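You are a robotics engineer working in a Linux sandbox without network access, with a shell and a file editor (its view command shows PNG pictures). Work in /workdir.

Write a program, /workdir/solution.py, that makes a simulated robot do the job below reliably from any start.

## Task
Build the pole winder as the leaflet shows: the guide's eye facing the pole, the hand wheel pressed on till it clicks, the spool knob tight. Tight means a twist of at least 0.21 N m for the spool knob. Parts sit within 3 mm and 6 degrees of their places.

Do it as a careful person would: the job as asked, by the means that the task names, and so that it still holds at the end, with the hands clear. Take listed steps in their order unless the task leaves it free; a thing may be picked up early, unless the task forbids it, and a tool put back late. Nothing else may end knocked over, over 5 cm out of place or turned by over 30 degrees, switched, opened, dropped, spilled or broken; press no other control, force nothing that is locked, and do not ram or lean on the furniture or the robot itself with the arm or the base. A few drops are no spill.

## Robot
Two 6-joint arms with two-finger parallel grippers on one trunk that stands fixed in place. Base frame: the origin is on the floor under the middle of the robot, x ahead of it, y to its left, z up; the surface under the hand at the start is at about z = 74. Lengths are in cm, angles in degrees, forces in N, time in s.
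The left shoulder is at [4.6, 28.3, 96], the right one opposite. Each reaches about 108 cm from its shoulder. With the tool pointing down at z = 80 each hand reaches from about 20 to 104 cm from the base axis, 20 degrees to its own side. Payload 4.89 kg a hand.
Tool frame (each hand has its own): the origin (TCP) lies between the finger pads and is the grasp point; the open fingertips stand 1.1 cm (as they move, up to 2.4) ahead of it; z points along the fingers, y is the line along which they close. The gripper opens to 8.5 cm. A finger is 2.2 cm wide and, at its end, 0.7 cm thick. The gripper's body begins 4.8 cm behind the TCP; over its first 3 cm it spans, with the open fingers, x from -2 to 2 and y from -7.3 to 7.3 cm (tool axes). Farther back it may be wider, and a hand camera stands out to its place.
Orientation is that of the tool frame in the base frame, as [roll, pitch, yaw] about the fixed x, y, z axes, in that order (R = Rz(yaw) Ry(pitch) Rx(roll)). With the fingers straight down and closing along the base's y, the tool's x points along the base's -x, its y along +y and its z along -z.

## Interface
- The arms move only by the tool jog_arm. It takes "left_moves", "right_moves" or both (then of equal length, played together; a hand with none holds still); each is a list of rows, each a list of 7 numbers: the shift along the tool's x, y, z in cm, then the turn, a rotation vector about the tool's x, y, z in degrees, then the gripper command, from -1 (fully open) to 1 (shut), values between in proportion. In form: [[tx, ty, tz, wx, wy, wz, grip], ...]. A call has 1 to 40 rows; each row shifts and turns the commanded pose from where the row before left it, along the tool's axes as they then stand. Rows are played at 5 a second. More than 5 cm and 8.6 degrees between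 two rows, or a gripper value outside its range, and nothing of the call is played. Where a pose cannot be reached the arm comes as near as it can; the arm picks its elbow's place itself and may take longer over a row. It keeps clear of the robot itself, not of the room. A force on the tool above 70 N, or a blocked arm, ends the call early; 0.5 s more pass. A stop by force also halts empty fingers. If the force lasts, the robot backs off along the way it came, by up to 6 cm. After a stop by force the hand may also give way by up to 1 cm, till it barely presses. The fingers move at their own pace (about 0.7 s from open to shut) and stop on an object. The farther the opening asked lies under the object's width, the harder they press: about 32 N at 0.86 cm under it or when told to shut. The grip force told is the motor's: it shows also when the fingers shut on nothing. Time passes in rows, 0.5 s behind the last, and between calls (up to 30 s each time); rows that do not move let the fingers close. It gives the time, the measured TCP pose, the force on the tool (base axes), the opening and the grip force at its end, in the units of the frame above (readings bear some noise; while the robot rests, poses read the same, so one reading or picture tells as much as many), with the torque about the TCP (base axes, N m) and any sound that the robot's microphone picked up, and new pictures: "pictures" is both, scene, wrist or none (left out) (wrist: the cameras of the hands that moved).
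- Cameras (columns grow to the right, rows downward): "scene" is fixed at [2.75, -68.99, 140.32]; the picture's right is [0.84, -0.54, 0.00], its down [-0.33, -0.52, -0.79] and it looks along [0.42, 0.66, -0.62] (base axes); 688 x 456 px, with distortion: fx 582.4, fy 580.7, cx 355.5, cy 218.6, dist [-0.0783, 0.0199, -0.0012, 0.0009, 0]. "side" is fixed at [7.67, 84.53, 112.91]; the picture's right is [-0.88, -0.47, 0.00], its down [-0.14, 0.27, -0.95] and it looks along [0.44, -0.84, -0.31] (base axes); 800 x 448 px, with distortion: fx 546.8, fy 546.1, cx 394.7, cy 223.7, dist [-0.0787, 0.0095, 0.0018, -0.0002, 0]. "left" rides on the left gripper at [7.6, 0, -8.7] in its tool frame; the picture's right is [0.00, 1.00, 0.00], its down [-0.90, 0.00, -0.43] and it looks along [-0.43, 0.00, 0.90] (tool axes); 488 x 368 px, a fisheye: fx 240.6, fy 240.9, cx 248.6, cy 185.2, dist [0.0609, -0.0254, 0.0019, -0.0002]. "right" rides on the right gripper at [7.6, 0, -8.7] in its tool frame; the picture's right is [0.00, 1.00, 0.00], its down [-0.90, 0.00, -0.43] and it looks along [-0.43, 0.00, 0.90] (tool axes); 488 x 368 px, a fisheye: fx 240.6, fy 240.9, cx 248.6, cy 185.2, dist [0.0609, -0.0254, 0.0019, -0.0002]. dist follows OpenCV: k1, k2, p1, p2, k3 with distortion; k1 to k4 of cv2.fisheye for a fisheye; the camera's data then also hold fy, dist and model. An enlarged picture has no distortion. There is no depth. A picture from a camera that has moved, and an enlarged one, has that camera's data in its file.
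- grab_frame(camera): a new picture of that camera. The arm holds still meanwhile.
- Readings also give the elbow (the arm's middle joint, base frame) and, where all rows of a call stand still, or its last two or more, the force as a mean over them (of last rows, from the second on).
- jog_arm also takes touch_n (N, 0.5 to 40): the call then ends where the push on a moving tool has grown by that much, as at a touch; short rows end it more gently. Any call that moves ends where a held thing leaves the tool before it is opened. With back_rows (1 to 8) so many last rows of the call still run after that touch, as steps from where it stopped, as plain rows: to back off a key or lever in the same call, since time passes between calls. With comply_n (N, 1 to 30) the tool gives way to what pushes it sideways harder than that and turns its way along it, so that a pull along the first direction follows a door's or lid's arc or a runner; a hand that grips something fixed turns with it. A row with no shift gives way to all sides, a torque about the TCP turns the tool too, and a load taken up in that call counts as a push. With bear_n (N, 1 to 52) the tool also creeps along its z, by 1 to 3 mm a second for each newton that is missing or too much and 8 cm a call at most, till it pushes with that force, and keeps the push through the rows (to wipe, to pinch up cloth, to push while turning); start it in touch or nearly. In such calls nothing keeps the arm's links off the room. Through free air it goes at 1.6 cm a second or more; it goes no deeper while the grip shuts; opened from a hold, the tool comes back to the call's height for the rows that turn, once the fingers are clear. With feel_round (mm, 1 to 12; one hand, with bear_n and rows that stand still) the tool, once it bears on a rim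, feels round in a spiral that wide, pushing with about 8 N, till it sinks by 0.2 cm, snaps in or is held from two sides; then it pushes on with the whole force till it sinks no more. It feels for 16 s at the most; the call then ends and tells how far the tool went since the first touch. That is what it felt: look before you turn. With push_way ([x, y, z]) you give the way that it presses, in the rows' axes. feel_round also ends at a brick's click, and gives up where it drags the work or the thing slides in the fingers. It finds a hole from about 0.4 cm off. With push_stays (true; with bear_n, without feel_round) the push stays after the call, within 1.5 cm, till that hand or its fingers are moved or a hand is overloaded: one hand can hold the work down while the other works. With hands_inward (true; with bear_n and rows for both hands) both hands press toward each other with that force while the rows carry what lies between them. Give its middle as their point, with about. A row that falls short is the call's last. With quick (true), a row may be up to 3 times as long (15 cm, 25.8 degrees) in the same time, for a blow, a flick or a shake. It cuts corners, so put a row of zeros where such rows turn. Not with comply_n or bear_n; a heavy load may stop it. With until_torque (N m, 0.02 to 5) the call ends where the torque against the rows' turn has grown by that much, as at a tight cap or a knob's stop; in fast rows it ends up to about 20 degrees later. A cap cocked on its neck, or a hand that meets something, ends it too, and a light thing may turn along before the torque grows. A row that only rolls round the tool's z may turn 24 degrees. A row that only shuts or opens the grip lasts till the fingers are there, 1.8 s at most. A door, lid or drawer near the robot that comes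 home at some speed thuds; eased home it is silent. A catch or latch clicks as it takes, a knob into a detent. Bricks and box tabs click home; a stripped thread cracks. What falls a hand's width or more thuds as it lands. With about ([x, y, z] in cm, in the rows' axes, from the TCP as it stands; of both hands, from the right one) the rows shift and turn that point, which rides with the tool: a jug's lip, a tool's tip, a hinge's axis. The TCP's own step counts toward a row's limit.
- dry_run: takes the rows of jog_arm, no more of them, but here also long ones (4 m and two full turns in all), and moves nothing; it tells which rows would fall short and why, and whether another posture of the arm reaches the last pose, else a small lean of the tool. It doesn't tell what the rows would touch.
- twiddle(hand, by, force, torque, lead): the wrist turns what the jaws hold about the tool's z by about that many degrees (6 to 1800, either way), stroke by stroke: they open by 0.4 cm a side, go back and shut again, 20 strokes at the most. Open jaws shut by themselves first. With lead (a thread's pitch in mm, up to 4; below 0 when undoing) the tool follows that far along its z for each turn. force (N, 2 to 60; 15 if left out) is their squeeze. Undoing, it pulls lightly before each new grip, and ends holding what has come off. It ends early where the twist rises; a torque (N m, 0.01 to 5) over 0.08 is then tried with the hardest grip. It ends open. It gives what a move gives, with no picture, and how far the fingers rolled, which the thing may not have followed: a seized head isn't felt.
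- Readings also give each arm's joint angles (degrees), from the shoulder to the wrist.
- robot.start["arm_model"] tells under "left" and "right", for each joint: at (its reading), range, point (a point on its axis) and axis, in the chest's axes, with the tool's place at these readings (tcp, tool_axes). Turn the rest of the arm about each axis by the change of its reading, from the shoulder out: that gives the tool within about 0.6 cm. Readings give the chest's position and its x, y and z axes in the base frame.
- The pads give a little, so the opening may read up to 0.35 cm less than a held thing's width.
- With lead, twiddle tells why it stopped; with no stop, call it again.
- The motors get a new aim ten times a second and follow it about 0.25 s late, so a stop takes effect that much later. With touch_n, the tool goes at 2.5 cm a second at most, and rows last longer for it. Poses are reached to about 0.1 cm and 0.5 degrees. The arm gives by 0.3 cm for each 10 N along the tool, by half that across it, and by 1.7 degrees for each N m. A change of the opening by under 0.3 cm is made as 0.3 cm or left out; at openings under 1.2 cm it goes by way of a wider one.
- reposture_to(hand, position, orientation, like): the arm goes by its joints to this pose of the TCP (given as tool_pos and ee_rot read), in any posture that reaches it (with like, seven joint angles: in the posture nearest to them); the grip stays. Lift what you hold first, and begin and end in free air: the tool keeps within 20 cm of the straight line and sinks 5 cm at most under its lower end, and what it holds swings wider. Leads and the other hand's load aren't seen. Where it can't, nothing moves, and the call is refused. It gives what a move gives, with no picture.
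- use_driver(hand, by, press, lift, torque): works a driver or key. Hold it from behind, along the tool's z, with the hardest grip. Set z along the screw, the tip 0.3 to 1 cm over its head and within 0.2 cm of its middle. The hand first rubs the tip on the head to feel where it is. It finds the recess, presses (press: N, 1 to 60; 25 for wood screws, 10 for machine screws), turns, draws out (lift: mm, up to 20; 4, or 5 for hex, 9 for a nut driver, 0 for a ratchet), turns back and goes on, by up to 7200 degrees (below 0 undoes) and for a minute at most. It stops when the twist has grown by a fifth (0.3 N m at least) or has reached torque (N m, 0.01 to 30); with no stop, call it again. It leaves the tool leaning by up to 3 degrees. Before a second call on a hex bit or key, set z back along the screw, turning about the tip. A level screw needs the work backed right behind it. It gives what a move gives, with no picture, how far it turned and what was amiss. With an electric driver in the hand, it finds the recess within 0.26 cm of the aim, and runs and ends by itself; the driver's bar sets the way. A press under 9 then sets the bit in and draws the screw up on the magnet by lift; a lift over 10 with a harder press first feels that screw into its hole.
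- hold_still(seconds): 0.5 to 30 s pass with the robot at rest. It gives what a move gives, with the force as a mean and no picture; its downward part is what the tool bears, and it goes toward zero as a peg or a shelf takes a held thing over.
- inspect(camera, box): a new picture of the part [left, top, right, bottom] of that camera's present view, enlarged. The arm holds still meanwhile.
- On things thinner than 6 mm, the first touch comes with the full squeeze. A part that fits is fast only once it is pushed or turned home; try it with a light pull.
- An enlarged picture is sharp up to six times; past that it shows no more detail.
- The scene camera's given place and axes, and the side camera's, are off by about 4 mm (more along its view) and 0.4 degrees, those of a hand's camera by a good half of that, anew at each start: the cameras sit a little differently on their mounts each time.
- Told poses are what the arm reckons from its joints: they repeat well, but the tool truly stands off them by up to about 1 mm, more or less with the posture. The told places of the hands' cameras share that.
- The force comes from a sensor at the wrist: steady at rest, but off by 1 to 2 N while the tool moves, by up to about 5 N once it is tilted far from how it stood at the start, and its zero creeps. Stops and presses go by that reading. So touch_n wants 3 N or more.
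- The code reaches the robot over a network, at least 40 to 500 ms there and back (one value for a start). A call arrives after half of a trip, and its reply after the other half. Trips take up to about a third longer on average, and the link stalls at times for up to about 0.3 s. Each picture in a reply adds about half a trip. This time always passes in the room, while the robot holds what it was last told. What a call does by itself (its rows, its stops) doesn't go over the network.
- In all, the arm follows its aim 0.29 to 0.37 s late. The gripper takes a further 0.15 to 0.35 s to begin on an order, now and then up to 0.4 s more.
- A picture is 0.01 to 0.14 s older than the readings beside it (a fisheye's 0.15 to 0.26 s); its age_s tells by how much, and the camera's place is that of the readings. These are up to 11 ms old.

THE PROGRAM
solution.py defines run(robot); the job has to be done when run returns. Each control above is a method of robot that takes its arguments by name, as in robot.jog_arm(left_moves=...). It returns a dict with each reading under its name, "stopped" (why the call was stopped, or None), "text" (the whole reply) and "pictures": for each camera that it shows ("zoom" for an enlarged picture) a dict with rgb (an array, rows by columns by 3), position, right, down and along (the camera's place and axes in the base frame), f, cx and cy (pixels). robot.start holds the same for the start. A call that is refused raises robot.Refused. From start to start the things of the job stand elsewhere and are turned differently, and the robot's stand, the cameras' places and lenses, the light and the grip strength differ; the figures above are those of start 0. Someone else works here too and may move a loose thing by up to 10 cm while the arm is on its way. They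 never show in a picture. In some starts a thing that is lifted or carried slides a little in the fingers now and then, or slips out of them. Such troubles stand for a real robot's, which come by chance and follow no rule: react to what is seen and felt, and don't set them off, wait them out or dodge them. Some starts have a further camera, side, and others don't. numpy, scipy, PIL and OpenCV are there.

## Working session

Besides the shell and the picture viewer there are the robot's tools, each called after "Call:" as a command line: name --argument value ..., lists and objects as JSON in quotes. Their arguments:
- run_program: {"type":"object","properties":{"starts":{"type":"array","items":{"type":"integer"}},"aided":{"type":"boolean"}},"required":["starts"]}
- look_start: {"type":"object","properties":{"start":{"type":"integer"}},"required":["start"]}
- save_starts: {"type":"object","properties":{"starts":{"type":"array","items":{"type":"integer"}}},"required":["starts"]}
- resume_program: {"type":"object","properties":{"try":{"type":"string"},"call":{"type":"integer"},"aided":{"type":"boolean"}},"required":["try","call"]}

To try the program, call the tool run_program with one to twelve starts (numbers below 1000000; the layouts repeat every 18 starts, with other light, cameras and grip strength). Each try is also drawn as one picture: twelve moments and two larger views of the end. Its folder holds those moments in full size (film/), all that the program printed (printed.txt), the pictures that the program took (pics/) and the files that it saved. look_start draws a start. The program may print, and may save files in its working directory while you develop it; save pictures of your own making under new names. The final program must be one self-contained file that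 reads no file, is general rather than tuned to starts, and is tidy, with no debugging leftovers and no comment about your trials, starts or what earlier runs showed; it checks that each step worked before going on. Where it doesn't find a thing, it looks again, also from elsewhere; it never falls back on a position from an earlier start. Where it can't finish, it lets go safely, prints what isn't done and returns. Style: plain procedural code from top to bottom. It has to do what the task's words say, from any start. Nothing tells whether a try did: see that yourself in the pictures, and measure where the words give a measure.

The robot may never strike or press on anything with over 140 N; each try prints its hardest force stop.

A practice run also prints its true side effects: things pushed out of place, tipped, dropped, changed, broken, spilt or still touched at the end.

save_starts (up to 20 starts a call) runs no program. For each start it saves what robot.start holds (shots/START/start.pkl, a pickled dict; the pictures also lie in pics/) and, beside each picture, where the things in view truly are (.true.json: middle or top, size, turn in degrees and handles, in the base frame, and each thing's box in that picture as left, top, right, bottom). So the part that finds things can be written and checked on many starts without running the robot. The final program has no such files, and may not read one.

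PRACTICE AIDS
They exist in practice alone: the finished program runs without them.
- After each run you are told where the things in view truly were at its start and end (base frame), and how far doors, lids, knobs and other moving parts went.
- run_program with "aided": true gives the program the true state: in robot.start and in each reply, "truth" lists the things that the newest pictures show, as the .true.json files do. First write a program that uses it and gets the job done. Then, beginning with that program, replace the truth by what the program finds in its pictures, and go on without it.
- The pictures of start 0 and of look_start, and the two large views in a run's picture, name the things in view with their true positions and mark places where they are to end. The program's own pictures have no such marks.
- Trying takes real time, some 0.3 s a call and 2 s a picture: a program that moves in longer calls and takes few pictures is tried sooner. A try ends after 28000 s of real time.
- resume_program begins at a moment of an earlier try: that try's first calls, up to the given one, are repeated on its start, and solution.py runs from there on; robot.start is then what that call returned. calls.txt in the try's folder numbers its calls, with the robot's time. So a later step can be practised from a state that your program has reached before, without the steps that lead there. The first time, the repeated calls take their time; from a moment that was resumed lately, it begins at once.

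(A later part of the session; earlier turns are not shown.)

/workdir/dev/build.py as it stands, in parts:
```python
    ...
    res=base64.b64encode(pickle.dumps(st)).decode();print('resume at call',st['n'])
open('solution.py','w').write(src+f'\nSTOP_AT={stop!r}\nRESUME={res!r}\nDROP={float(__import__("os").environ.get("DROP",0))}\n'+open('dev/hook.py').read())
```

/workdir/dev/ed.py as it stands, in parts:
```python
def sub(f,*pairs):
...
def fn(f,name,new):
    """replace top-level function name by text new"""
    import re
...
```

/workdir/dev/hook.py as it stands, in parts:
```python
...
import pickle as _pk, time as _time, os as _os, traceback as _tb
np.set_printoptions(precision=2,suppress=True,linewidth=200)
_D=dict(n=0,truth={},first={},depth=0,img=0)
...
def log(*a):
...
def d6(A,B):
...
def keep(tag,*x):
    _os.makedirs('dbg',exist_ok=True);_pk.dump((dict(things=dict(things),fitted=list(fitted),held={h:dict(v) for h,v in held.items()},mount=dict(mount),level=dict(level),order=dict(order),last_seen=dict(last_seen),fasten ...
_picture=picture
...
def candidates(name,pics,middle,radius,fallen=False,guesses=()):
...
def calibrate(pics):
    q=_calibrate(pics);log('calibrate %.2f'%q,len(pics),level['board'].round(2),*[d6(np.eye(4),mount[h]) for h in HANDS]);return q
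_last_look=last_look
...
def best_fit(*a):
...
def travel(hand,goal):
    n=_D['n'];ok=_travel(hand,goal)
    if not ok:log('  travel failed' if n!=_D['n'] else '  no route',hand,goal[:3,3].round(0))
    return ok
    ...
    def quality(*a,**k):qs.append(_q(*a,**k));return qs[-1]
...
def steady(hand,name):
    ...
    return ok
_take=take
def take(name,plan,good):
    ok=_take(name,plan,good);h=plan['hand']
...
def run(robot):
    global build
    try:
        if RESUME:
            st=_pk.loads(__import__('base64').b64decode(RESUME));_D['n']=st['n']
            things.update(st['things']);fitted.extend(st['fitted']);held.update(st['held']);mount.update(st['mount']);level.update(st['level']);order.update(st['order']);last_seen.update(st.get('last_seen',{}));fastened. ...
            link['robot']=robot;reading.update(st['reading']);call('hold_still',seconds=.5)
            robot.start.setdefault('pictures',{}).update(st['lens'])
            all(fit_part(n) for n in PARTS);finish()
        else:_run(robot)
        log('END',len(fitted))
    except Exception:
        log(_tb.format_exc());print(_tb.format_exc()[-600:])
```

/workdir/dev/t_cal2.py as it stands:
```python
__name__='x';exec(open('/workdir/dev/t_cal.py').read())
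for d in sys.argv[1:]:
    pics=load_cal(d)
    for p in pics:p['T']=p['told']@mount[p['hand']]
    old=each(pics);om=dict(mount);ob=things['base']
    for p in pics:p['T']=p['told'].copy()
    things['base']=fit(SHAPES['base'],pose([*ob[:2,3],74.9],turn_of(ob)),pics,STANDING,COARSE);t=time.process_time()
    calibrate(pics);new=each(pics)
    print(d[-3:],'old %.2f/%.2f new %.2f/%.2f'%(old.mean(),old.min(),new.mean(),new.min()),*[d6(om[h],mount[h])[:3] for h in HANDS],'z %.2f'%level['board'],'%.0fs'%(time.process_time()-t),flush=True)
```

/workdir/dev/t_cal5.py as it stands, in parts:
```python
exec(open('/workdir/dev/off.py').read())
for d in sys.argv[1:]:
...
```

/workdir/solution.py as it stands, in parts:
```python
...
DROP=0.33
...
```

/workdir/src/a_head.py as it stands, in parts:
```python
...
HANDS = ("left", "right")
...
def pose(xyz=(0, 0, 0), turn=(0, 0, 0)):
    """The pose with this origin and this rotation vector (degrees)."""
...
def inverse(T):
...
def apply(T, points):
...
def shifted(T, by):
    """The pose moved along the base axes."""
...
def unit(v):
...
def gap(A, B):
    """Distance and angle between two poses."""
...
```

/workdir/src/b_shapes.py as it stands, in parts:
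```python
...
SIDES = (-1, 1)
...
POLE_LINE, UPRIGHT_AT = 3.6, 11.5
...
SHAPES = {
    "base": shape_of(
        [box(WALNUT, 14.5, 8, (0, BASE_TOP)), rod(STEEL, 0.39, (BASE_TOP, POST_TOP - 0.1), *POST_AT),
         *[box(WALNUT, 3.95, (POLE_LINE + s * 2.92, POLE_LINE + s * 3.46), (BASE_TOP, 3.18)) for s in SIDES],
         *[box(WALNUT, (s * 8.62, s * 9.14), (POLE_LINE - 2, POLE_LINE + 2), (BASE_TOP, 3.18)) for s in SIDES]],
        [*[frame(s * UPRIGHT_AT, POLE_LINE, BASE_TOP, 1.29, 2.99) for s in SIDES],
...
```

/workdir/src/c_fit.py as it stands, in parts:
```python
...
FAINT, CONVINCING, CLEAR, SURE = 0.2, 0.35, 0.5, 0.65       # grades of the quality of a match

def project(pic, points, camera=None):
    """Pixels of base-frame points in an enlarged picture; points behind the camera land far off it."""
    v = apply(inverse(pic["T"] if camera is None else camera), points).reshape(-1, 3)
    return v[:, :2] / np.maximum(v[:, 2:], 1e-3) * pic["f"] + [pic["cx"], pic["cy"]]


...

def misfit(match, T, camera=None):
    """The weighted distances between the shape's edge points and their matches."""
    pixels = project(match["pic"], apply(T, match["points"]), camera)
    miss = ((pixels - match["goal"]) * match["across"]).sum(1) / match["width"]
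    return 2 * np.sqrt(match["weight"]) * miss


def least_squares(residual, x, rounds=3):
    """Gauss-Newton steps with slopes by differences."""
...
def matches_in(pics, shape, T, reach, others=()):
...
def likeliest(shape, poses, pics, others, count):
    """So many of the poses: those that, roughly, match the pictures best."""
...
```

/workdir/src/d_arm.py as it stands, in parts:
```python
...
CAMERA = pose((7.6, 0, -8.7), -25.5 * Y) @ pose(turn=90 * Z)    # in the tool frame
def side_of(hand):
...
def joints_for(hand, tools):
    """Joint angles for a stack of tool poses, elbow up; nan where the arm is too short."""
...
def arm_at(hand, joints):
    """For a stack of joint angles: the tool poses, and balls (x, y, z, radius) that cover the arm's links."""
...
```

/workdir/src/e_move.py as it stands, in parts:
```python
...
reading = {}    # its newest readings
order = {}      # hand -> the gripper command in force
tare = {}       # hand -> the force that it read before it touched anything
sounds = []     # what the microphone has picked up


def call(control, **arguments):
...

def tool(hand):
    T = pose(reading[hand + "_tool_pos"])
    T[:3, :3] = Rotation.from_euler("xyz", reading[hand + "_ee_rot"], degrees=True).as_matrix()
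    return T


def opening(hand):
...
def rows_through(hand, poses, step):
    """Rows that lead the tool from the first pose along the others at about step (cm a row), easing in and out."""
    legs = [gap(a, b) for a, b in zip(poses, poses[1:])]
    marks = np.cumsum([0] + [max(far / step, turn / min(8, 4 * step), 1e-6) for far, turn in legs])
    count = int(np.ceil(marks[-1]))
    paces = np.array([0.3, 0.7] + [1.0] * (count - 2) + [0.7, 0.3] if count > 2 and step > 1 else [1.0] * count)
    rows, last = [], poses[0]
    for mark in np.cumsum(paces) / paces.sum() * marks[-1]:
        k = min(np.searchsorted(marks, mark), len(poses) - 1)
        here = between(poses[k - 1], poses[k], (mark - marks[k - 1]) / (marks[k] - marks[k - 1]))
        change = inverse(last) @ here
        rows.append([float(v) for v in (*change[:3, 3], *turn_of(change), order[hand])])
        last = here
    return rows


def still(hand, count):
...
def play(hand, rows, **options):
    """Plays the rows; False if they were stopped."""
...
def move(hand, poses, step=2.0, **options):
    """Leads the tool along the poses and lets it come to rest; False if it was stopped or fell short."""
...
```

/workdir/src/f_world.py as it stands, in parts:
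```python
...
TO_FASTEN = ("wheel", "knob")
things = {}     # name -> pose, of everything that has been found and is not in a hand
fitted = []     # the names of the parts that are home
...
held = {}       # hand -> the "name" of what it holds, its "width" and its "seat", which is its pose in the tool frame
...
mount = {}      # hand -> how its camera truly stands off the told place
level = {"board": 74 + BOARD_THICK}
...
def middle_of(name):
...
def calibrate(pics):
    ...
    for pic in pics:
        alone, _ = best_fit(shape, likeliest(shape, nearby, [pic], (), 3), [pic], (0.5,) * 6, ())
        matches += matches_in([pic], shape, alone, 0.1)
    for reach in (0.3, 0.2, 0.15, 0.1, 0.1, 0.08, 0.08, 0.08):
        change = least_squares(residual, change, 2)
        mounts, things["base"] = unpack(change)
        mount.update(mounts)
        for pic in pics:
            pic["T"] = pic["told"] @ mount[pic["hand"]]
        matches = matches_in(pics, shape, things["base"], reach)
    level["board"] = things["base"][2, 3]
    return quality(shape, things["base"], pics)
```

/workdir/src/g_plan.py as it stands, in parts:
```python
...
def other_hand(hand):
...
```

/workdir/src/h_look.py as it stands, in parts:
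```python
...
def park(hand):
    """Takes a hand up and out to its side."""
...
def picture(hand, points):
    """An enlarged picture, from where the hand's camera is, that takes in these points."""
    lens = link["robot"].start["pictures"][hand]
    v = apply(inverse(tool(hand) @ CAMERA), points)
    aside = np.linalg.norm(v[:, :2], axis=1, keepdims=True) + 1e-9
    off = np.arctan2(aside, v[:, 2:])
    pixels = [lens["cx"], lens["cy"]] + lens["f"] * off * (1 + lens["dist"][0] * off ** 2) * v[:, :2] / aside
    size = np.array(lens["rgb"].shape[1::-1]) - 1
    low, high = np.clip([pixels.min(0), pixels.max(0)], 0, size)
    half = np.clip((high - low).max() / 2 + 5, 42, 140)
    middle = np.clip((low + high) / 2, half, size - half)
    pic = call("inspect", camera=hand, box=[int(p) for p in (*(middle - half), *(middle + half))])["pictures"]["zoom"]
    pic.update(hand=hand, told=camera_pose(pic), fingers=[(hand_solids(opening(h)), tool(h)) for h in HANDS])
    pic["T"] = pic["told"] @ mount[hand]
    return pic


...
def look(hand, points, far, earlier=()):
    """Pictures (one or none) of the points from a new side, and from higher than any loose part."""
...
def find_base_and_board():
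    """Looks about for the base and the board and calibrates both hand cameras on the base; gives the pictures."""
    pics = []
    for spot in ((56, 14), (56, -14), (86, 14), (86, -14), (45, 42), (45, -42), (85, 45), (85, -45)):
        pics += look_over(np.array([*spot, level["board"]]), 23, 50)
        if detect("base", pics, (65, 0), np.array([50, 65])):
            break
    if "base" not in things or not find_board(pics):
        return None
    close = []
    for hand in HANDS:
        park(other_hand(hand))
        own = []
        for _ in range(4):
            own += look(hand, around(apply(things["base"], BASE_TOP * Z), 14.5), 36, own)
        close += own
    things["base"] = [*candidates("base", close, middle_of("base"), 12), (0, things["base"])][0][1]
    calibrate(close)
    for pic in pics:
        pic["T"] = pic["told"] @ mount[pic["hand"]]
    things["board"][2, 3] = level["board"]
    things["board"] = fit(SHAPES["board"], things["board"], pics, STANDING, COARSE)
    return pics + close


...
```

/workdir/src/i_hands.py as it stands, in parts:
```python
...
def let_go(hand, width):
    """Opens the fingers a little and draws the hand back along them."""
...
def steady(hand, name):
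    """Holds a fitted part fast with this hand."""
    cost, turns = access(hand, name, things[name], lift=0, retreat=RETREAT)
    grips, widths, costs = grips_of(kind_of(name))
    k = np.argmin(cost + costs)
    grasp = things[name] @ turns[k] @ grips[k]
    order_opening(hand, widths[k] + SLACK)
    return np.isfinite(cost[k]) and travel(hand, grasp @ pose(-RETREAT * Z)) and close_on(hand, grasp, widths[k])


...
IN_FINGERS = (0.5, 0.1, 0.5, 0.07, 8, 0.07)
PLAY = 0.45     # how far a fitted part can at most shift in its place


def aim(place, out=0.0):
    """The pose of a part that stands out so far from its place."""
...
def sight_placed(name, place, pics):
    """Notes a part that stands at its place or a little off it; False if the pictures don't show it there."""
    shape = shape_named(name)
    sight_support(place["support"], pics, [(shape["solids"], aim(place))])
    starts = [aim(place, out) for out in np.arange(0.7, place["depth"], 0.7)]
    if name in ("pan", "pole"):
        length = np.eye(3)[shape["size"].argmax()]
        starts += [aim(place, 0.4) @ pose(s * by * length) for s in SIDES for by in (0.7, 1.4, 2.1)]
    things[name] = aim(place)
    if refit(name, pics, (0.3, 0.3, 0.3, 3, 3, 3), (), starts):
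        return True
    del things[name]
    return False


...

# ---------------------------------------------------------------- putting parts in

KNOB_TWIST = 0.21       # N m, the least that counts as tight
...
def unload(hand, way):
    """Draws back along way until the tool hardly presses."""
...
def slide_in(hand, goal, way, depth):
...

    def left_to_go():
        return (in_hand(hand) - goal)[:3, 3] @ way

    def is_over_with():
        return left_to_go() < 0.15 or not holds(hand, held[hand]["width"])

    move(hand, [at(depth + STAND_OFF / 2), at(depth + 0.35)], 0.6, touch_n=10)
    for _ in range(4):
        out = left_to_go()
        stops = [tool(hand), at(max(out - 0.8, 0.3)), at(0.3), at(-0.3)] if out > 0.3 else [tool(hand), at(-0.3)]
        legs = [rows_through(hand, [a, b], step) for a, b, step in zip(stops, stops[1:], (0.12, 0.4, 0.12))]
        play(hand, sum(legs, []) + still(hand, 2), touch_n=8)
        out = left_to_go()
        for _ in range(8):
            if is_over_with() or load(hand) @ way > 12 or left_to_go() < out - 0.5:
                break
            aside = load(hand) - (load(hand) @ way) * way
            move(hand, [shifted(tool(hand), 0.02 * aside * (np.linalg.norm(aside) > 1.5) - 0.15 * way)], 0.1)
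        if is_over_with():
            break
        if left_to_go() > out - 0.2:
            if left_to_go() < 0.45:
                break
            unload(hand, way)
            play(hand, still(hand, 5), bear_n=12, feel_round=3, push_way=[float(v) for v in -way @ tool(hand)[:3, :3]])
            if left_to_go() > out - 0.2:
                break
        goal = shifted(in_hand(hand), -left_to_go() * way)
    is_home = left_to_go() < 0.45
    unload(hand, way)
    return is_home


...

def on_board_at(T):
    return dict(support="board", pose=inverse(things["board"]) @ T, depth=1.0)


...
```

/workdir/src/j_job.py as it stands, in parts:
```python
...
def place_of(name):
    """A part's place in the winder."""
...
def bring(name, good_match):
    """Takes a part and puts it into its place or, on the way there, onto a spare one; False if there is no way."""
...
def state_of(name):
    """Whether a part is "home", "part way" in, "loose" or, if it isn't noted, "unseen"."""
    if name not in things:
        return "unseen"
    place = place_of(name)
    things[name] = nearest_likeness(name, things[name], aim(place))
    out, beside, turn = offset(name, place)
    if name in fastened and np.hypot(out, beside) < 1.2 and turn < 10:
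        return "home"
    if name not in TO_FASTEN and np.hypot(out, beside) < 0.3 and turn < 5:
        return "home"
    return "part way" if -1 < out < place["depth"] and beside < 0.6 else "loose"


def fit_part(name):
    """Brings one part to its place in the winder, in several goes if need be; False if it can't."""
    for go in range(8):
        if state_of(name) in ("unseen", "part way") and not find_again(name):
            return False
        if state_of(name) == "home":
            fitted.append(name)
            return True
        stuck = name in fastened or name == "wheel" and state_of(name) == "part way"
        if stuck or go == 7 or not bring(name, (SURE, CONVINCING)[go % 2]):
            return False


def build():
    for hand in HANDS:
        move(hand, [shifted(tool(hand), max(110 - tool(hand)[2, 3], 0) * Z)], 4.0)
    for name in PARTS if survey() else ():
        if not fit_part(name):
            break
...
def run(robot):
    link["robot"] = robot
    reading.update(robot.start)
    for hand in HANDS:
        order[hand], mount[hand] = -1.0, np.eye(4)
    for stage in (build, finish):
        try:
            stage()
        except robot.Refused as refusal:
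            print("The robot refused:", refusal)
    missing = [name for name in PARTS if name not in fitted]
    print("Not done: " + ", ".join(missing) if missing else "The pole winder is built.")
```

```bash
cd /workdir; cat > /tmp/e.py <<'EOF'
import sys; sys.path.insert(0,'dev')
from ed import *
sub('c','''def project(pic, points, camera=None):''','''def project(pic, points):''',
'''inverse(pic["T"] if camera is None else camera)''','''inverse(pic["T"])''',
'''def misfit(match, T, camera=None):''','''def misfit(match, T):''',
'''apply(T, match["points"]), camera)''','''apply(T, match["points"]))''')
sub('e','''sounds = []     # what the microphone has picked up
''','''sounds = []     # what the microphone has picked up
skew = {}       # hand -> by how many degrees its joints truly stand off their readings
''','''def tool(hand):
    T = pose(reading[hand + "_tool_pos"])
    T[:3, :3] = Rotation.from_euler("xyz", reading[hand + "_ee_rot"], degrees=True).as_matrix()
    return T
''','''def truly(hand, T, sign=1):
    """The true pose of a tool that the arm reckons to be at T; with sign -1, the other way round."""
    joints = joints_for(hand, T[None])
    return T if np.isnan(joints).any() else arm_at(hand, joints + sign * skew[hand])[0][0]


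def tool(hand):
    T = pose(reading[hand + "_tool_pos"])
    T[:3, :3] = Rotation.from_euler("xyz", reading[hand + "_ee_rot"], degrees=True).as_matrix()
    return truly(hand, T)
''','''    legs = [gap(a, b) for a, b in zip(poses, poses[1:])]
''','''    poses = [truly(hand, T, -1) for T in poses]
    legs = [gap(a, b) for a, b in zip(poses, poses[1:])]
''')
fn('f','calibrate','''
def true_camera(pic):
    return truly(pic["hand"], pic["told"] @ inverse(CAMERA)) @ CAMERA @ mount[pic["hand"]]


def calibrate(pics):
    """Fits the base's pose, the cameras' mounts and the joints' skews to pictures of the base from several sides."""
    shape, first = SHAPES["base"], things["base"]
    spread = np.array([1, 1, 0.15, 3] + ([0.3, 0.3, 0.4, 0.3, 0.3, 0.3] + [0.1] * 6) * 2)
    change = np.zeros(len(spread))

    def adopt(x):
        things["base"] = first @ pose(x[:3], x[3] * Z)
        for hand, own in zip(HANDS, x[4:].reshape(2, 12)):
            mount[hand], skew[hand] = pose(own[:3], own[3:6]), own[6:]
        for pic in pics:
            pic["T"] = true_camera(pic)

    def residual(x):
        adopt(x * spread)
        return np.concatenate([x] + [0.2 * misfit(match, things["base"]) for match in matches])

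    matches, nearby = [], [shifted(first, by) for by in product((0, -0.3, 0.3, -0.6, 0.6), (0, -0.4, 0.4), (0, -0.4, 0.4))]
    for pic in pics:
        alone, _ = best_fit(shape, likeliest(shape, nearby, [pic], (), 3), [pic], (0.5,) * 6, ())
        matches += matches_in([pic], shape, alone, 0.1)
    for reach in (0.3, 0.2, 0.15, 0.1, 0.1, 0.08, 0.08, 0.08):
        change = least_squares(residual, change, 1)
        adopt(change * spread)
        matches = matches_in(pics, shape, things["base"], reach)
    level["board"] = things["base"][2, 3]
    return quality(shape, things["base"], pics)
''')
sub('f','product((0, -0.3, 0.3, -0.6, 0.6), (0, -0.4, 0.4), (0, -0.4, 0.4))','product((0, -0.4, 0.4), repeat=3)')
sub('h','''    pic["T"] = pic["told"] @ mount[hand]
''','''    pic["T"] = true_camera(pic)
''','''        pic["T"] = pic["told"] @ mount[pic["hand"]]
''','''        pic["T"] = true_camera(pic)
''','''        for _ in range(4):
            own += look(''','''        for _ in range(6):
            own += look(''','''candidates("base", close, middle_of("base"), 12)''','''candidates("base", close[::2], middle_of("base"), 12)''',
'''calibrates both hand cameras on the base; gives the pictures''','''calibrates both arms on the base; gives the pictures''')
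sub('j','''        order[hand], mount[hand] = -1.0, np.eye(4)
''','''        order[hand], mount[hand], skew[hand] = -1.0, np.eye(4), np.zeros(6)
''','''    if name not in TO_FASTEN and np.hypot(out, beside) < 0.3 and turn < 5:
        return "home"
''','''    if name not in TO_FASTEN and np.hypot(out, beside) < 0.3 and turn < 5 and not is_askew(name, place):
        return "home"
''','''            fitted.append(name)
            return True
        stuck = name in fastened or name == "wheel" and state_of(name) == "part way"
        if stuck or go == 7 or not bring(name, (SURE, CONVINCING)[go % 2]):
            return False
''','''            fitted.append(name)
            if name == "pole":
                things[name] = aim(place_of(name))      # its bearings tell its line better than its outline does
            return True
        is_part_way = state_of(name) == "part way"
        if name in fastened or name == "wheel" and is_part_way or go == 7:
            return False
        if name == "pan" and is_part_way and go % 2:
            slide_off_rail(name)
        elif not bring(name, (SURE, CONVINCING)[go % 2]):
            return False
''')
sub('i','''# ---------------------------------------------------------------- putting parts in
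''','''def is_askew(name, place):
    """Whether an end of one of the long parts stands off its place."""
    ends = np.outer(SIDES, HALF_LENGTH.get(name, 0 * X))
    return np.linalg.norm(apply(things[name], ends) - apply(aim(place), ends), axis=1).max() > 0.4


# ---------------------------------------------------------------- putting parts in
''','''PLAY = 0.45     # how far a fitted part can at most shift in its place
''','''PLAY = 0.45     # how far a fitted part can at most shift in its place
HALF_LENGTH = {"pan": 8.5 * X, "pole": UPRIGHT_AT * Z}
''','''    if name in ("pan", "pole"):
        length = np.eye(3)[shape["size"].argmax()]
        starts += [aim(place, 0.4) @ pose(s * by * length) for s in SIDES for by in (0.7, 1.4, 2.1)]
''','''    if name in HALF_LENGTH:
        starts += [aim(place, 0.4) @ pose(s * by * unit(HALF_LENGTH[name])) for s in SIDES for by in (0.7, 1.4, 2.1)]
''','''        if is_over_with():
            break
        if left_to_go() > out - 0.2:
            if left_to_go() < 0.45:
                break
            unload(hand, way)
            play(hand, still(hand, 5), bear_n=12, feel_round=3, push_way=[float(v) for v in -way @ tool(hand)[:3, :3]])
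            if left_to_go() > out - 0.2:
''','''        if is_over_with():
            break
        unload(hand, way)
        if left_to_go() > out - 0.2:
            if left_to_go() < 0.45:
                break
            play(hand, still(hand, 5), bear_n=12, feel_round=3, push_way=[float(v) for v in -way @ tool(hand)[:3, :3]])
            unload(hand, way)
            if left_to_go() > out - 0.2:
''','''def on_board_at(T):''','''def slide_off_rail(name):
    """Slides a part that rests with one end on a rail toward its low end, so that it can drop in."""
    along = things[name][:3, 0]
    downhill = -np.sign(along[2]) * unit(along * [1, 1, 0])
    for hand in sorted(HANDS, key=lambda hand: -side_of(hand) * middle_of(name)[1]):
        park(other_hand(hand))
        if steady(hand, name):
            move(hand, [shifted(tool(hand), 0.45 * downhill)], 0.1, touch_n=4)
            let_go(hand, opening(hand))
            return


def on_board_at(T):''','''"""Holds a fitted part fast with this hand."""''','''"""Takes hold of a part that is to stay where it is."""''')
sub('dev/hook.py',"mount=dict(mount),","mount=dict(mount),skew=dict(skew),","mount.update(st['mount']);","mount.update(st['mount']);skew.update(st.get('skew',{h:np.zeros(6) for h in HANDS}));",
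"*[d6(np.eye(4),mount[h]) for h in HANDS]);return q","*[np.r_[d6(np.eye(4),mount[h]),skew[h]] for h in HANDS]);return q",
"_take=take\n","""_sor=slide_off_rail
def slide_off_rail(name):
    log('OFF RAIL');_sor(name)
_insert=insert
def insert(hand,place):
    n=held[hand]['name']
    if n in BIAS:
        log('BIAS',n);place=dict(place,pose=pose(BIAS.pop(n))@place['pose'])
    return _insert(hand,place)
_take=take
""")
sub('dev/off.py',"mount.update(st['mount']);","mount.update(st['mount']);skew.update(st.get('skew',{h:np.zeros(6) for h in HANDS}));","np.set_printoptions","skew.update({h:np.zeros(6) for h in HANDS})\nnp.set_printoptions")
sub('dev/build.py',"\\nRESUME={res!r}","\\nBIAS={__import__(\"os\").environ.get(\"BIAS\",\"dict()\")}\\nRESUME={res!r}")
sub('dev/t_cal2.py',"    for p in pics:p['T']=p['told'].copy()\n","    for p in pics:p['T']=p['told'].copy()\n    for h in HANDS:skew[h]=np.zeros(6)\n","*[d6(om[h],mount[h])[:3] for h in HANDS]","'skew %.2f'%max(abs(skew[h]).max() for h in HANDS)")
EOF
python /tmp/e.py; awk 'length>120{print FILENAME": "FNR": "length}' src/*.py; export OMP_NUM_THREADS=1; (python dev/t_cal2.py runs/027_* runs/024_start1[23]* > /tmp/c1.txt 2>&1 &) ; python dev/t_cal2.py runs/026_* runs/024_start14* > /tmp/c2.txt 2>&1; sleep 20; cat /tmp/c1.txt /tmp/c2.txt | paste - -
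```

```text
161 old 0.70/0.61 new 0.73/0.67 skew 0.05 z 74.98 6s	162 old 0.75/0.69 new 0.77/0.74 skew 0.05 z 74.92 6s
163 old 0.70/0.53 new 0.74/0.70 skew 0.06 z 74.92 6s	164 old 0.56/0.14 new 0.70/0.62 skew 0.30 z 75.04 6s
165 old 0.73/0.70 new 0.74/0.71 skew 0.07 z 74.98 6s	166 old 0.76/0.71 new 0.79/0.76 skew 0.06 z 74.97 6s
167 old 0.73/0.66 new 0.75/0.68 skew 0.06 z 74.98 6s	168 old 0.73/0.69 new 0.76/0.74 skew 0.06 z 74.93 6s
169 old 0.62/0.50 new 0.76/0.73 skew 0.12 z 74.95 6s	128 old 0.73/0.69 new 0.74/0.69 skew 0.03 z 74.98 6s
129 old 0.74/0.64 new 0.77/0.75 skew 0.10 z 75.01 6s	132 old 0.74/0.68 new 0.74/0.69 skew 0.03 z 74.98 6s
133 old 0.70/0.58 new 0.77/0.72 skew 0.12 z 74.94 6s	134 old 0.73/0.66 new 0.75/0.71 skew 0.06 z 74.94 6s
135 old 0.69/0.39 new 0.77/0.72 skew 0.08 z 74.98 6s	152 old 0.75/0.69 new 0.77/0.72 skew 0.08 z 74.99 6s
153 old 0.71/0.63 new 0.73/0.62 skew 0.06 z 74.94 6s	154 old 0.70/0.55 new 0.76/0.71 skew 0.08 z 74.97 7s
155 old 0.70/0.56 new 0.73/0.65 skew 0.11 z 74.95 6s	156 old 0.74/0.68 new 0.75/0.70 skew 0.04 z 74.96 6s
157 old 0.67/0.51 new 0.72/0.63 skew 0.10 z 74.96 6s	158 old 0.75/0.70 new 0.74/0.70 skew 0.05 z 74.97 6s
159 old 0.74/0.66 new 0.75/0.71 skew 0.06 z 74.94 7s	160 old 0.72/0.69 new 0.75/0.70 skew 0.10 z 74.97 6s
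140 old 0.66/0.52 new 0.68/0.52 skew 0.09 z 74.99 6s	142 old 0.49/0.40 new 0.50/0.44 skew 0.10 z 74.91 6s
143 old 0.71/0.58 new 0.74/0.64 skew 0.06 z 74.94 6s	
```

```bash
cd /workdir
for d in runs/027_*; do echo "== ${d: -3}" $(grep -E "DROPPED|PUT ASIDE|NOT found|FAILED|slide_in False|PLAN.*None|STEADY|close_on False|SPARE|travel failed| NO q" $d/log.txt | sed -E 's/^ *([0-9]+) +[0-9]+ +/\1:/; s/\[.*//; s/PLAN ([a-z]+ ?[12]?).*SPARE.*/spare-\1/; s/DROPPED /drop-/; s/travel failed/tf/; s/  */_/g'); done
```

```text
== 161 115:drop-pan 229:drop-keeper_1 301:spare-wheel_ 310:drop-wheel 321:spare-wheel_ 413:drop-spool 451:spare-knob_ 507:drop-guide 518:spare-guide_
== 162 94:drop-pan 316:drop-pad 415:drop-guide 426:spare-guide_
== 163 49:drop-upright_1 101:drop-upright_2 122:close_on_False_w_6.84_0.0 129:close_on_False_w_6.84_0.1 136:close_on_False_w_6.84_0.0 222:drop-bearing_2 237:spare-bearing_2 273:PUT_ASIDE 290:spare-bearing_2 319:close_on_False_w_4.18_0.0 366:drop-pole 441:drop-keeper_2 484:drop-wheel 540:drop-pad 614:drop-knob 629:spare-knob_ 651:spare-knob_ 665:PUT_ASIDE
== 164 56:drop-upright_1 75:spare-upright_1 141:slide_in_False_ 245:drop-bearing_2 320:slide_in_False_ 334:slide_in_False_ 357:drop-keeper_1 414:spare-wheel_ 480:drop-pad 502:close_on_False_w_5.2_0.0 572:drop-spool
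== 165 120:spare-bearing_1 174:drop-bearing_2 250:drop-keeper_1 320:drop-wheel 416:spare-knob_ 472:tf_left_
== 166 72:drop-upright_2 137:spare-bearing_1 146:drop-bearing_1 161:spare-bearing_1 214:drop-bearing_2 266:drop-pole 317:drop-keeper_1 506:drop-guide 517:spare-guide_
== 167 53:drop-upright_1 68:spare-upright_1 122:drop-upright_2 137:PLAN_upright_2_None_1s 145:spare-upright_2 198:drop-pan 232:spare-bearing_1 285:drop-bearing_2 411:drop-wheel 488:drop-spool 560:drop-guide 571:spare-guide_ 593:spare-guide_
== 168 77:drop-upright_2 158:drop-bearing_1 205:drop-bearing_2 281:drop-keeper_1 302:PUT_ASIDE 318:spare-keeper_1 429:drop-pad 500:spare-knob_
== 169 105:drop-pan 123:close_on_False_w_6.79_0.0 135:PLAN_pan_None_1s 143:spare-pan_ 187:spare-bearing_1 282:spare-keeper_1 357:drop-wheel 400:slide_in_False_ 464:refit_wheel_NO_q_0.12_ 472:refit_wheel_NO_q_0.14_ 482:spare-wheel_ 566:refit_wheel_NO_q_0.19_ 574:refit_wheel_NO_q_0.18_ 650:refit_base_NO_q_0.34_ 650:refit_wheel_NO_q_0.20_ 658:refit_wheel_NO_q_0.19_ 668:spare-wheel_ 760:refit_wheel_NO_q_0.11_ 767:refit_wheel_NO_q_0.23_ 776:FAILED_wheel_
```

```bash
cd /workdir; awk '($1>=108 && $1<=150) || ($1>=237 && $1<=292) || ($1>=651 && $1<=690)' runs/027_start163/log.txt | grep -v " cand " | cut -c1-170; echo; awk '($1>=285 && $1<=320)' runs/027_start168/log.txt | grep -v " cand " | cut -c1-170
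```

```text
111   395   found [ 83.6 -10.9  77.4] z axis [-0.12  0.99  0.11] true ([83.5, -11.0, 77.4], 84) ([76.1, 17.5, 81.1], 0)
116   415 PLAN upright 2 ('left', 'w', 5.6, 'cost 5.5', 'tilt 42', '') 1s
118   421   last_look q 0.75 [-0.12 -0.12 -0.04 -0.22 -0.05 -0.06]
120   428    . l  7 F [-2.  0.  2.] w 6.84 11: touch 
122   432   close_on False w 6.84 0.0
123   438 PLAN upright 2 ('left', 'w', 5.6, 'cost 5.5', 'tilt 42', '') 1s
125   444   last_look q 0.77 [-0.04 -0.18 -0.41 -1.6   0.58 -0.65]
127   451    . l  7 F [-1.  0.  3.] w 6.88 10: touch 
129   455   close_on False w 6.84 0.1
130   461 PLAN upright 2 ('left', 'w', 5.6, 'cost 5.5', 'tilt 42', '') 1s
132   467   last_look q 0.85 [ 0.12 -0.12 -0.53 -1.44  0.13 -0.42]
134   474    . l  7 F [-2. -1.  3.] w 6.84 10: touch 
136   478   close_on False w 6.84 0.0
137   484 PLAN upright 2 ('left', 'w', 5.6, 'cost 3.9', 'tilt 42', '') 1s
139   490   last_look q 0.86 [ 0.   -0.18 -0.33 -1.26  0.27 -0.41]
150   519   sight q 0.78 2 slip [-0.12 -0.12 -0.06  0.11] w 5.65
237   793 PLAN bearing 2 ('right', 'w', 2.94, 'cost 9.8', 'tilt 46', 'SPARE') 29s
239   827   last_look q 0.86 [ 0.   -0.09  0.   -0.01  0.   -0.14]
250   855   sight q 0.83 2 slip [ 0.03 -0.02 -0.19  3.62] w 2.95
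252   866    . r  5 F [ 2.  1. -1.] w 2.95 10: touch 
257   870   refit bearing 2  q 0.76 [-0.03 -0.22 -0.03 -0.2   0.53  0.62]
259   881 PLAN bearing 2 ('right', 'w', 2.94, 'cost 4.6', 'tilt 30', '') 1s
261   888   last_look q 0.86 [-0.01 -0.01 -0.02  0.01  0.01 -0.  ]
272   918   sight q 0.58 2 slip [-1.98  0.    1.51 87.28] w 2.95
273   931 PUT ASIDE
275   938    . r  5 F [ 2. -0.  5.] w 2.95 14: touch 
277   944 SEARCH bearing 2 [ 80.  -13.9  77.4]
285   980   found [ 81.1 -13.9  76.1] z axis [ 0.01  0.01 -1.  ] true ([81.1, -14.0, 76.0], 180) ([76.1, 17.6, 84.4], 0)
290   999 PLAN bearing 2 ('right', 'w', 2.94, 'cost 9.9', 'tilt 46', 'SPARE') 30s
292  1033   last_look q 0.90 [ 0.02  0.02 -0.    0.01  0.01  0.09]
651  2129 PLAN knob ('left', 'w', 3.14, 'cost 6.7', 'tilt 45', 'SPARE') 26s
653  2161   last_look q 0.86 [-0.    0.05 -0.04 -0.21 -0.01  0.  ]
659  2178   SLIP q 0.72 1 slip [-0.86 -0.01  1.29  8.36] w 3.1
664  2193   sight q 0.76 2 slip [ 0.76  0.16 -1.08  0.09] w 3.1
665  2203 PUT ASIDE
672  2218   sight q 0.74 2 slip [ 0.16 -0.08 -0.08 -9.12] w 3.1
674  2228    . l  5 F [-1. -0. -0.] w 3.1 11: touch 
679  2233   refit knob  q 0.90 [ 0.06 -0.02  0.01  0.27 -0.06  0.  ]
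681  2244 PLAN knob ('left', 'w', 3.14, 'cost 1.9', 'tilt 0', '') 5s
683  2253   last_look q 0.84 [ 0.08  0.04 -0.01  0.    0.01 -0.85]

291   914   found [ 46.  -25.9  75.7] z axis [-0.01  0.    1.  ] true ([36.5, -10.0, 75.6], 0) ([45.9, -25.9, 75.6], 0)
296   928 PLAN keeper 1 ('right', 'w', 5.6, 'cost 8.6', 'tilt 45', '') 1s
298   935   last_look q 0.91 [-0.05 -0.06 -0.01  0.    0.01  0.46]
302   947   no route right [46. 22. 93.]
302   947   no route right [46. 22. 93.]
302   947   no route right [46. 22. 93.]
302   947   no route right [46. 22. 93.]
302   947   no route right [46. 22. 93.]
302   947   no route right [46. 22. 93.]
302   947 PUT ASIDE
309   965   sight q 0.81 2 slip [-0.08  0.05 -0.01  1.17] w 5.59
311   977    . r  5 F [ 1. -0.  1.] w 5.59 10: touch 
316   982   refit keeper 1  q 0.82 [ 0.   -0.02 -0.06 -0.03 -0.84 -0.08]
318   992 PLAN keeper 1 ('right', 'w', 5.6, 'cost 3.6', 'tilt 1', 'SPARE') 9s
320  1005   last_look q 0.93 [ 0.    0.11 -0.01  0.    0.01  0.1 ]
```

```bash
cd /workdir; python dev/mont.py 4 380 runs/027_start163/dbg/272_sight*.jpg runs/027_start163/dbg/664_sight*.jpg
```

```text
(no output)
```

View /tmp/m.png

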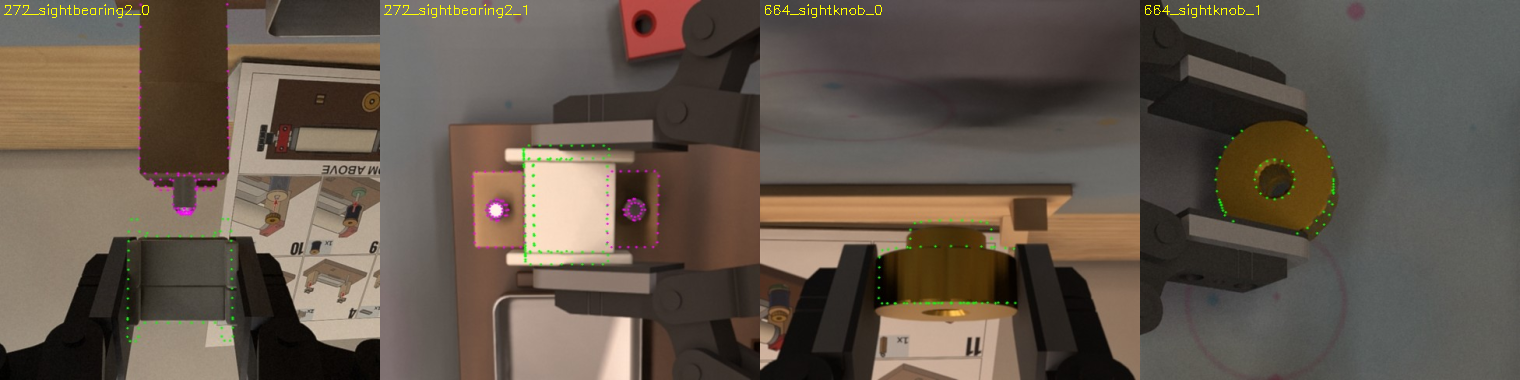

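```bash
cd /workdir; BIAS="dict(pan=(.25,0,0),wheel=(.3,0,0))" python dev/build.py dev; grep -n "^BIAS\|^DROP" solution.py
```

```text
1888:BIAS=dict(pan=(.25,0,0),wheel=(.3,0,0))
1890:DROP=0.0
```

Call:
run_program --starts '[164,169,156]' --aided true

```text
start 164: the program ran to its end; ended at 1423 s after 397 calls; force stops 0; side effects: none; picture: runs/028_start164/film.png
truly, at the start (base frame, cm): winder base middle [47.0, 2.2, 79.8], turned 87.0 degrees; drip pan middle [61.7, -2.4, 75.9], turned -90.0 degrees; upright middle [58.8, -16.4, 80.3], turned -103.0 degrees; bearing middle [52.6, -16.9, 76.0], turned 84.0 degrees; keeper middle [45.5, -18.3, 75.6], turned 52.0 degrees; upright middle [51.1, -33.8, 80.3], turned -104.0 degrees; bearing middle [47.9, -25.9, 76.0], turned -7.0 degrees; keeper middle [62.3, -39.0, 75.6], turned 7.0 degrees; wrapped pole middle [61.1, 27.4, 77.9], turned 0.0 degrees; felt brake pad middle [41.3, 30.9, 75.4], turned -97.0 degrees; twine spool middle [35.9, 41.0, 77.6], turned 162.0 degrees; twine guide middle [48.8, 23.7, 79.3], turned -90.0 degrees; hand wheel middle [42.0, -37.7, 76.3], turned 8.0 degrees; spool knob middle [42.6, 40.5, 75.7], turned -115.0 degrees; pole rest middle [60.8, 28.1, 75.7], turned -90.0 degrees; winder leaflet middle [82.4, -4.6, 87.3], turned -86.0 degrees
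truly, at the end (base frame, cm): winder base middle [47.0, 2.3, 79.8], turned 87.0 degrees; drip pan middle [43.4, 2.5, 78.5], turned -92.0 degrees; upright middle [44.0, 13.9, 81.1], turned -93.0 degrees; bearing middle [44.1, 13.9, 84.4], turned 87.0 degrees; keeper middle [42.9, -9.0, 86.2], turned 87.0 degrees; upright middle [42.9, -9.0, 81.1], turned -93.0 degrees; bearing middle [42.9, -9.1, 84.4], turned -93.0 degrees; keeper middle [44.0, 13.9, 86.2], turned 88.0 degrees; wrapped pole middle [43.5, 3.1, 84.8], turned 177.0 degrees; felt brake pad middle [51.4, -3.5, 78.0], turned -134.0 degrees; twine spool middle [51.3, -3.4, 81.2], turned -153.0 degrees; twine guide middle [51.9, 7.5, 80.1], turned -93.0 degrees; hand wheel middle [44.2, 17.4, 84.8], turned 177.0 degrees; spool knob middle [51.4, -3.4, 84.8], turned -75.0 degrees; pole rest middle [60.8, 28.1, 75.7], turned -90.0 degrees
The pole winder is built.

start 169: the program ran to its end; ended at 1424 s after 443 calls; force stops 0; side effects: none; picture: runs/028_start169/film.png
truly, at the start (base frame, cm): winder base middle [37.5, 11.0, 79.8], turned -90.0 degrees; drip pan middle [51.5, 7.5, 75.9], turned -90.0 degrees; upright middle [50.5, -12.0, 80.3], turned 0.0 degrees; bearing middle [44.2, -12.3, 76.0], turned -164.0 degrees; keeper middle [35.7, -8.6, 75.6], turned 30.0 degrees; upright middle [50.8, -28.6, 80.3], turned 25.0 degrees; bearing middle [37.9, -19.5, 76.0], turned -57.0 degrees; keeper middle [31.5, -17.5, 75.6], turned -90.0 degrees; wrapped pole middle [50.8, 37.3, 77.9], turned 0.0 degrees; felt brake pad middle [25.4, 21.3, 75.4], turned 80.0 degrees; twine spool middle [29.9, 49.9, 77.6], turned -54.0 degrees; twine guide middle [38.5, 33.5, 79.3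], turned -90.0 degrees; hand wheel middle [37.7, -30.5, 76.3], turned -17.0 degrees; spool knob middle [41.8, 44.1, 75.7], turned 166.0 degrees; winder leaflet middle [73.2, 2.2, 87.3], turned -87.0 degrees; winder board middle [40.0, 11.0, 74.4], turned -90.0 degrees
truly, at the end (base frame, cm): winder base middle [37.4, 11.2, 79.8], turned -90.0 degrees; drip pan middle [41.0, 11.3, 78.5], turned -90.0 degrees; upright middle [41.0, 22.7, 81.1], turned -90.0 degrees; bearing middle [41.1, -0.3, 84.4], turned -90.0 degrees; keeper middle [40.9, 22.7, 86.2], turned 90.0 degrees; upright middle [41.0, -0.3, 81.1], turned -90.0 degrees; bearing middle [41.0, 22.7, 84.4], turned -90.0 degrees; keeper middle [41.0, -0.3, 86.2], turned 90.0 degrees; wrapped pole middle [41.1, 10.5, 84.8], turned 0.0 degrees; felt brake pad middle [32.8, 16.7, 78.0], turned 117.0 degrees; twine spool middle [32.8, 16.7, 81.2], turned -55.0 degrees; twine guide middle [32.8, 5.7, 80.1], turned -90.0 degrees; hand wheel middle [41.1, -3.8, 84.8], turned 0.0 degrees; spool knob middle [32.8, 16.7, 84.8], turned -148.0 degrees; pole rest middle [50.5, 38.0, 75.7], turned -90.0 degrees
The pole winder is built.

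start 156: the program ran to its end; ended at 1351 s after 402 calls; force stops 0; side effects: none; picture: runs/028_start156/film.png
truly, at the start (base frame, cm): winder base middle [49.3, 9.0, 79.8], turned -95.0 degrees; drip pan middle [66.5, 2.5, 75.9], turned -90.0 degrees; upright middle [67.1, -13.3, 80.3], turned 144.0 degrees; bearing middle [55.3, -11.8, 76.0], turned 76.0 degrees; keeper middle [45.9, -16.6, 75.6], turned 151.0 degrees; upright middle [67.7, -33.1, 80.3], turned -54.0 degrees; bearing middle [57.7, -32.2, 76.0], turned 11.0 degrees; keeper middle [56.4, -21.2, 75.6], turned -110.0 degrees; wrapped pole middle [65.8, 32.3, 77.9], turned 0.0 degrees; felt brake pad middle [44.0, 45.1, 75.4], turned -36.0 degrees; twine spool middle [42.0, 34.1, 77.6], turned -164.0 degrees; twine guide middle [53.5, 28.5, 79.3], turned -90.0 degrees; hand wheel middle [50.9, -35.0, 76.3], turned -113.0 degrees; spool knob middle [55.8, 45.2, 75.7], turned -158.0 degrees; winder leaflet middle [85.0, 16.5, 87.3], turned -99.0 degrees; pole rest middle [65.5, 33.0, 75.7], turned -90.0 degrees
truly, at the end (base frame, cm): winder base middle [49.2, 9.2, 79.8], turned -95.0 degrees; drip pan middle [52.8, 8.6, 78.9], turned -95.0 degrees; upright middle [53.9, 20.3, 81.1], turned 85.0 degrees; bearing middle [51.8, -2.6, 84.4], turned -95.0 degrees; keeper middle [53.9, 20.3, 86.2], turned 85.0 degrees; upright middle [51.8, -2.6, 81.1], turned -95.0 degrees; bearing middle [54.0, 20.2, 84.4], turned -95.0 degrees; keeper middle [51.8, -2.5, 86.2], turned -95.0 degrees; wrapped pole middle [52.8, 8.1, 84.8], turned -5.0 degrees; felt brake pad middle [45.2, 15.1, 78.0], turned -145.0 degrees; twine spool middle [45.2, 15.1, 81.2], turned -127.0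 degrees; twine guide middle [44.2, 4.1, 80.1], turned -95.0 degrees; hand wheel middle [51.4, -6.2, 84.8], turned -5.0 degrees; spool knob middle [45.2, 15.1, 84.8], turned -112.0 degrees
The pole winder is built.
```

```bash
cd /workdir; for s in 156 164 169; do echo == $s; awk '/DONE upright 2/{f=1} /DONE pan|FAILED pan/{print; f=0} f' runs/028_start$s/log.txt | grep -v "PLAN\|last_look"| cut -c1-180; awk '/BIAS wheel/{f=1} /DONE wheel|FAILED/{print; f=0} f' runs/028_start$s/log.txt | cut -c1-180; done; python dev/mont.py 3 488 $(ls runs/028_start156/dbg/*_placedpan_*.jpg | tail -3)
```

```text
== 156
 92   310 DONE upright 2 [-0.07  0.01  0.4 ]
107   352   sight q 0.89 2 slip [-0.05 -0.03 -0.05  0.2 ] w 5.61
107   352 BIAS pan
115   369    trace 0.35:1/0 0.35:5/1 0.32:7/1 0.32:10/0 0.32:12/1 0.32:5/1 0.37:2/1
115   369   slide_in True [-0.03  0.    0.37  0.04  0.13  0.15]
120   374   refit pan  q 0.90 [ 0.06  0.01  0.34 -0.32 -2.97  0.21]
127   393   refit pan  q 0.82 [ 0.13 -0.08  0.07 -0.26 -0.81  0.08]
127   393 DONE pan [0.07 0.15 0.85]
261   774 BIAS wheel
275   820    . r  12 3 F [-0. -2.  1.] w 5.52 5: it sank and bears again, or is held from two sides {'nt since the first touch': [0.14, 1.51, 0.28]}
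276   822    trace 1.30:0/0 1.25:3/1 1.19:5/0 1.13:7/0 1.06:11/1 1.02:13/1 1.14:5/1 1.25:2/1 -0.28:2/1 -0.28:1/1
276   822   slide_in True [ 0.31 -0.02 -0.28  0.08 -0.15 -0.31]
280   828    . r  F [ -2. -20.   2.] w 5.52  {'heard': 'snap'}
289   841   refit wheel  q 0.80 [ 0.05  0.02  0.18 -0.06 -0.94  0.  ]
289   841 DONE wheel [0.18 0.05 0.94]
== 164
 91   308 DONE upright 2 [-0.05  0.04  0.42]
106   356   sight q 0.71 2 slip [-0.06  0.08 -0.04 -0.92] w 5.59
106   356 BIAS pan
115   392    . l  12 3 F [-1.  0.  3.] w 5.59 5: it sank and bears again, or is held from two sides {'nt since the first touch': [-0.17, -0.17, -0.73]}
117   396    trace 0.68:1/0 0.67:3/1 0.67:8/2 0.66:10/1 0.66:15/1 0.67:4/0 0.68:2/1 -0.07:3/1 -0.07:6/2 -0.07:1/1
117   396   slide_in True [-0.21  0.17 -0.07 -0.08  0.05  0.61]
122   400   refit pan  q 0.88 [ 0.14  0.02 -0.1  -0.66 -0.21 -0.07]
122   400 DONE pan [-0.1   0.15  0.69]
253   826 BIAS wheel
255   840    . r  5 F [0. 0. 1.] w 5.52 12: touch 
260   844   refit wheel  q 0.78 [ 0.05 -0.34 -0.06 -0.33 -0.17 -0.  ]
262   856 PLAN wheel ('left', 'w', 5.56, 'cost 3.7', 'tilt 45', '') 5s
264   867   last_look q 0.81 [ 0.04 -0.03 -0.    0.   -0.01  0.28]
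275   898   sight q 0.70 2 slip [-0.08  0.04  0.05  0.01] w 5.57
281   927   slide_in True [ 0.04 -0.05  0.07 -0.17  0.15 -0.16]
286   937    . l  F [ 0. 21. -3.] w 5.57  {'heard': 'snap'}
296   953   refit pole  q 0.91 [-0.   -0.07 -0.34  0.01  0.02 -0.  ]
296   953   refit wheel  q 0.76 [ 0.19 -0.01  0.13  0.18 -3.62  0.01]
296   953 DONE wheel [0.13 0.19 3.62]
== 169
 91   289 DONE upright 2 [-0.07  0.03  0.14]
106   331   sight q 0.90 2 slip [-0.02 -0.03 -0.01  0.17] w 5.61
106   331 BIAS pan
113   347    trace 0.38:1/0 0.39:3/1 0.38:9/2 0.38:9/1 0.37:16/3 0.39:3/0
113   347   slide_in True [ 0.01 -0.    0.39  0.14 -0.18  0.02]
118   352   refit pan  q 0.90 [ 0.05  0.01  0.36  0.05 -2.83 -0.  ]
125   370   refit pan  q 0.89 [ 0.17 -0.05  0.1   0.05 -3.65  0.15]
125   370 OFF RAIL
130   386    . l  4 F [-0. -1.  0.] w 5.61 7: touch 
138   402   refit pan  q 0.88 [-0.   -0.04  0.02 -0.16 -0.05 -0.05]
138   402 DONE pan [0.02 0.04 0.18]
317   916 BIAS wheel
331   966    . r  12 3 F [-2.  1.  1.] w 5.55 5: it sank and bears again, or is held from two sides {'nt since the first touch': [0.09, 1.37, 0.25]}
332   967    trace 1.30:0/0 1.25:3/1 1.17:6/0 1.12:8/0 1.05:10/1 1.00:13/1 1.17:5/0 1.24:3/0 -0.18:1/1 -0.23:3/1
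332   967   slide_in True [-0.31  0.1  -0.23 -0.78  0.16 -0.06]
336   974    . r  F [ -3. -20.   3.] w 5.55  {'heard': 'snap'}
345   987   refit pole  q 0.78 [-0.01  0.09 -0.24 -0.04 -0.02  0.  ]
345   987   refit wheel  q 0.79 [-0.06  0.06  0.09 -0.73 -0.13 -0.  ]
345   987 DONE wheel [0.09 0.09 0.74]
```

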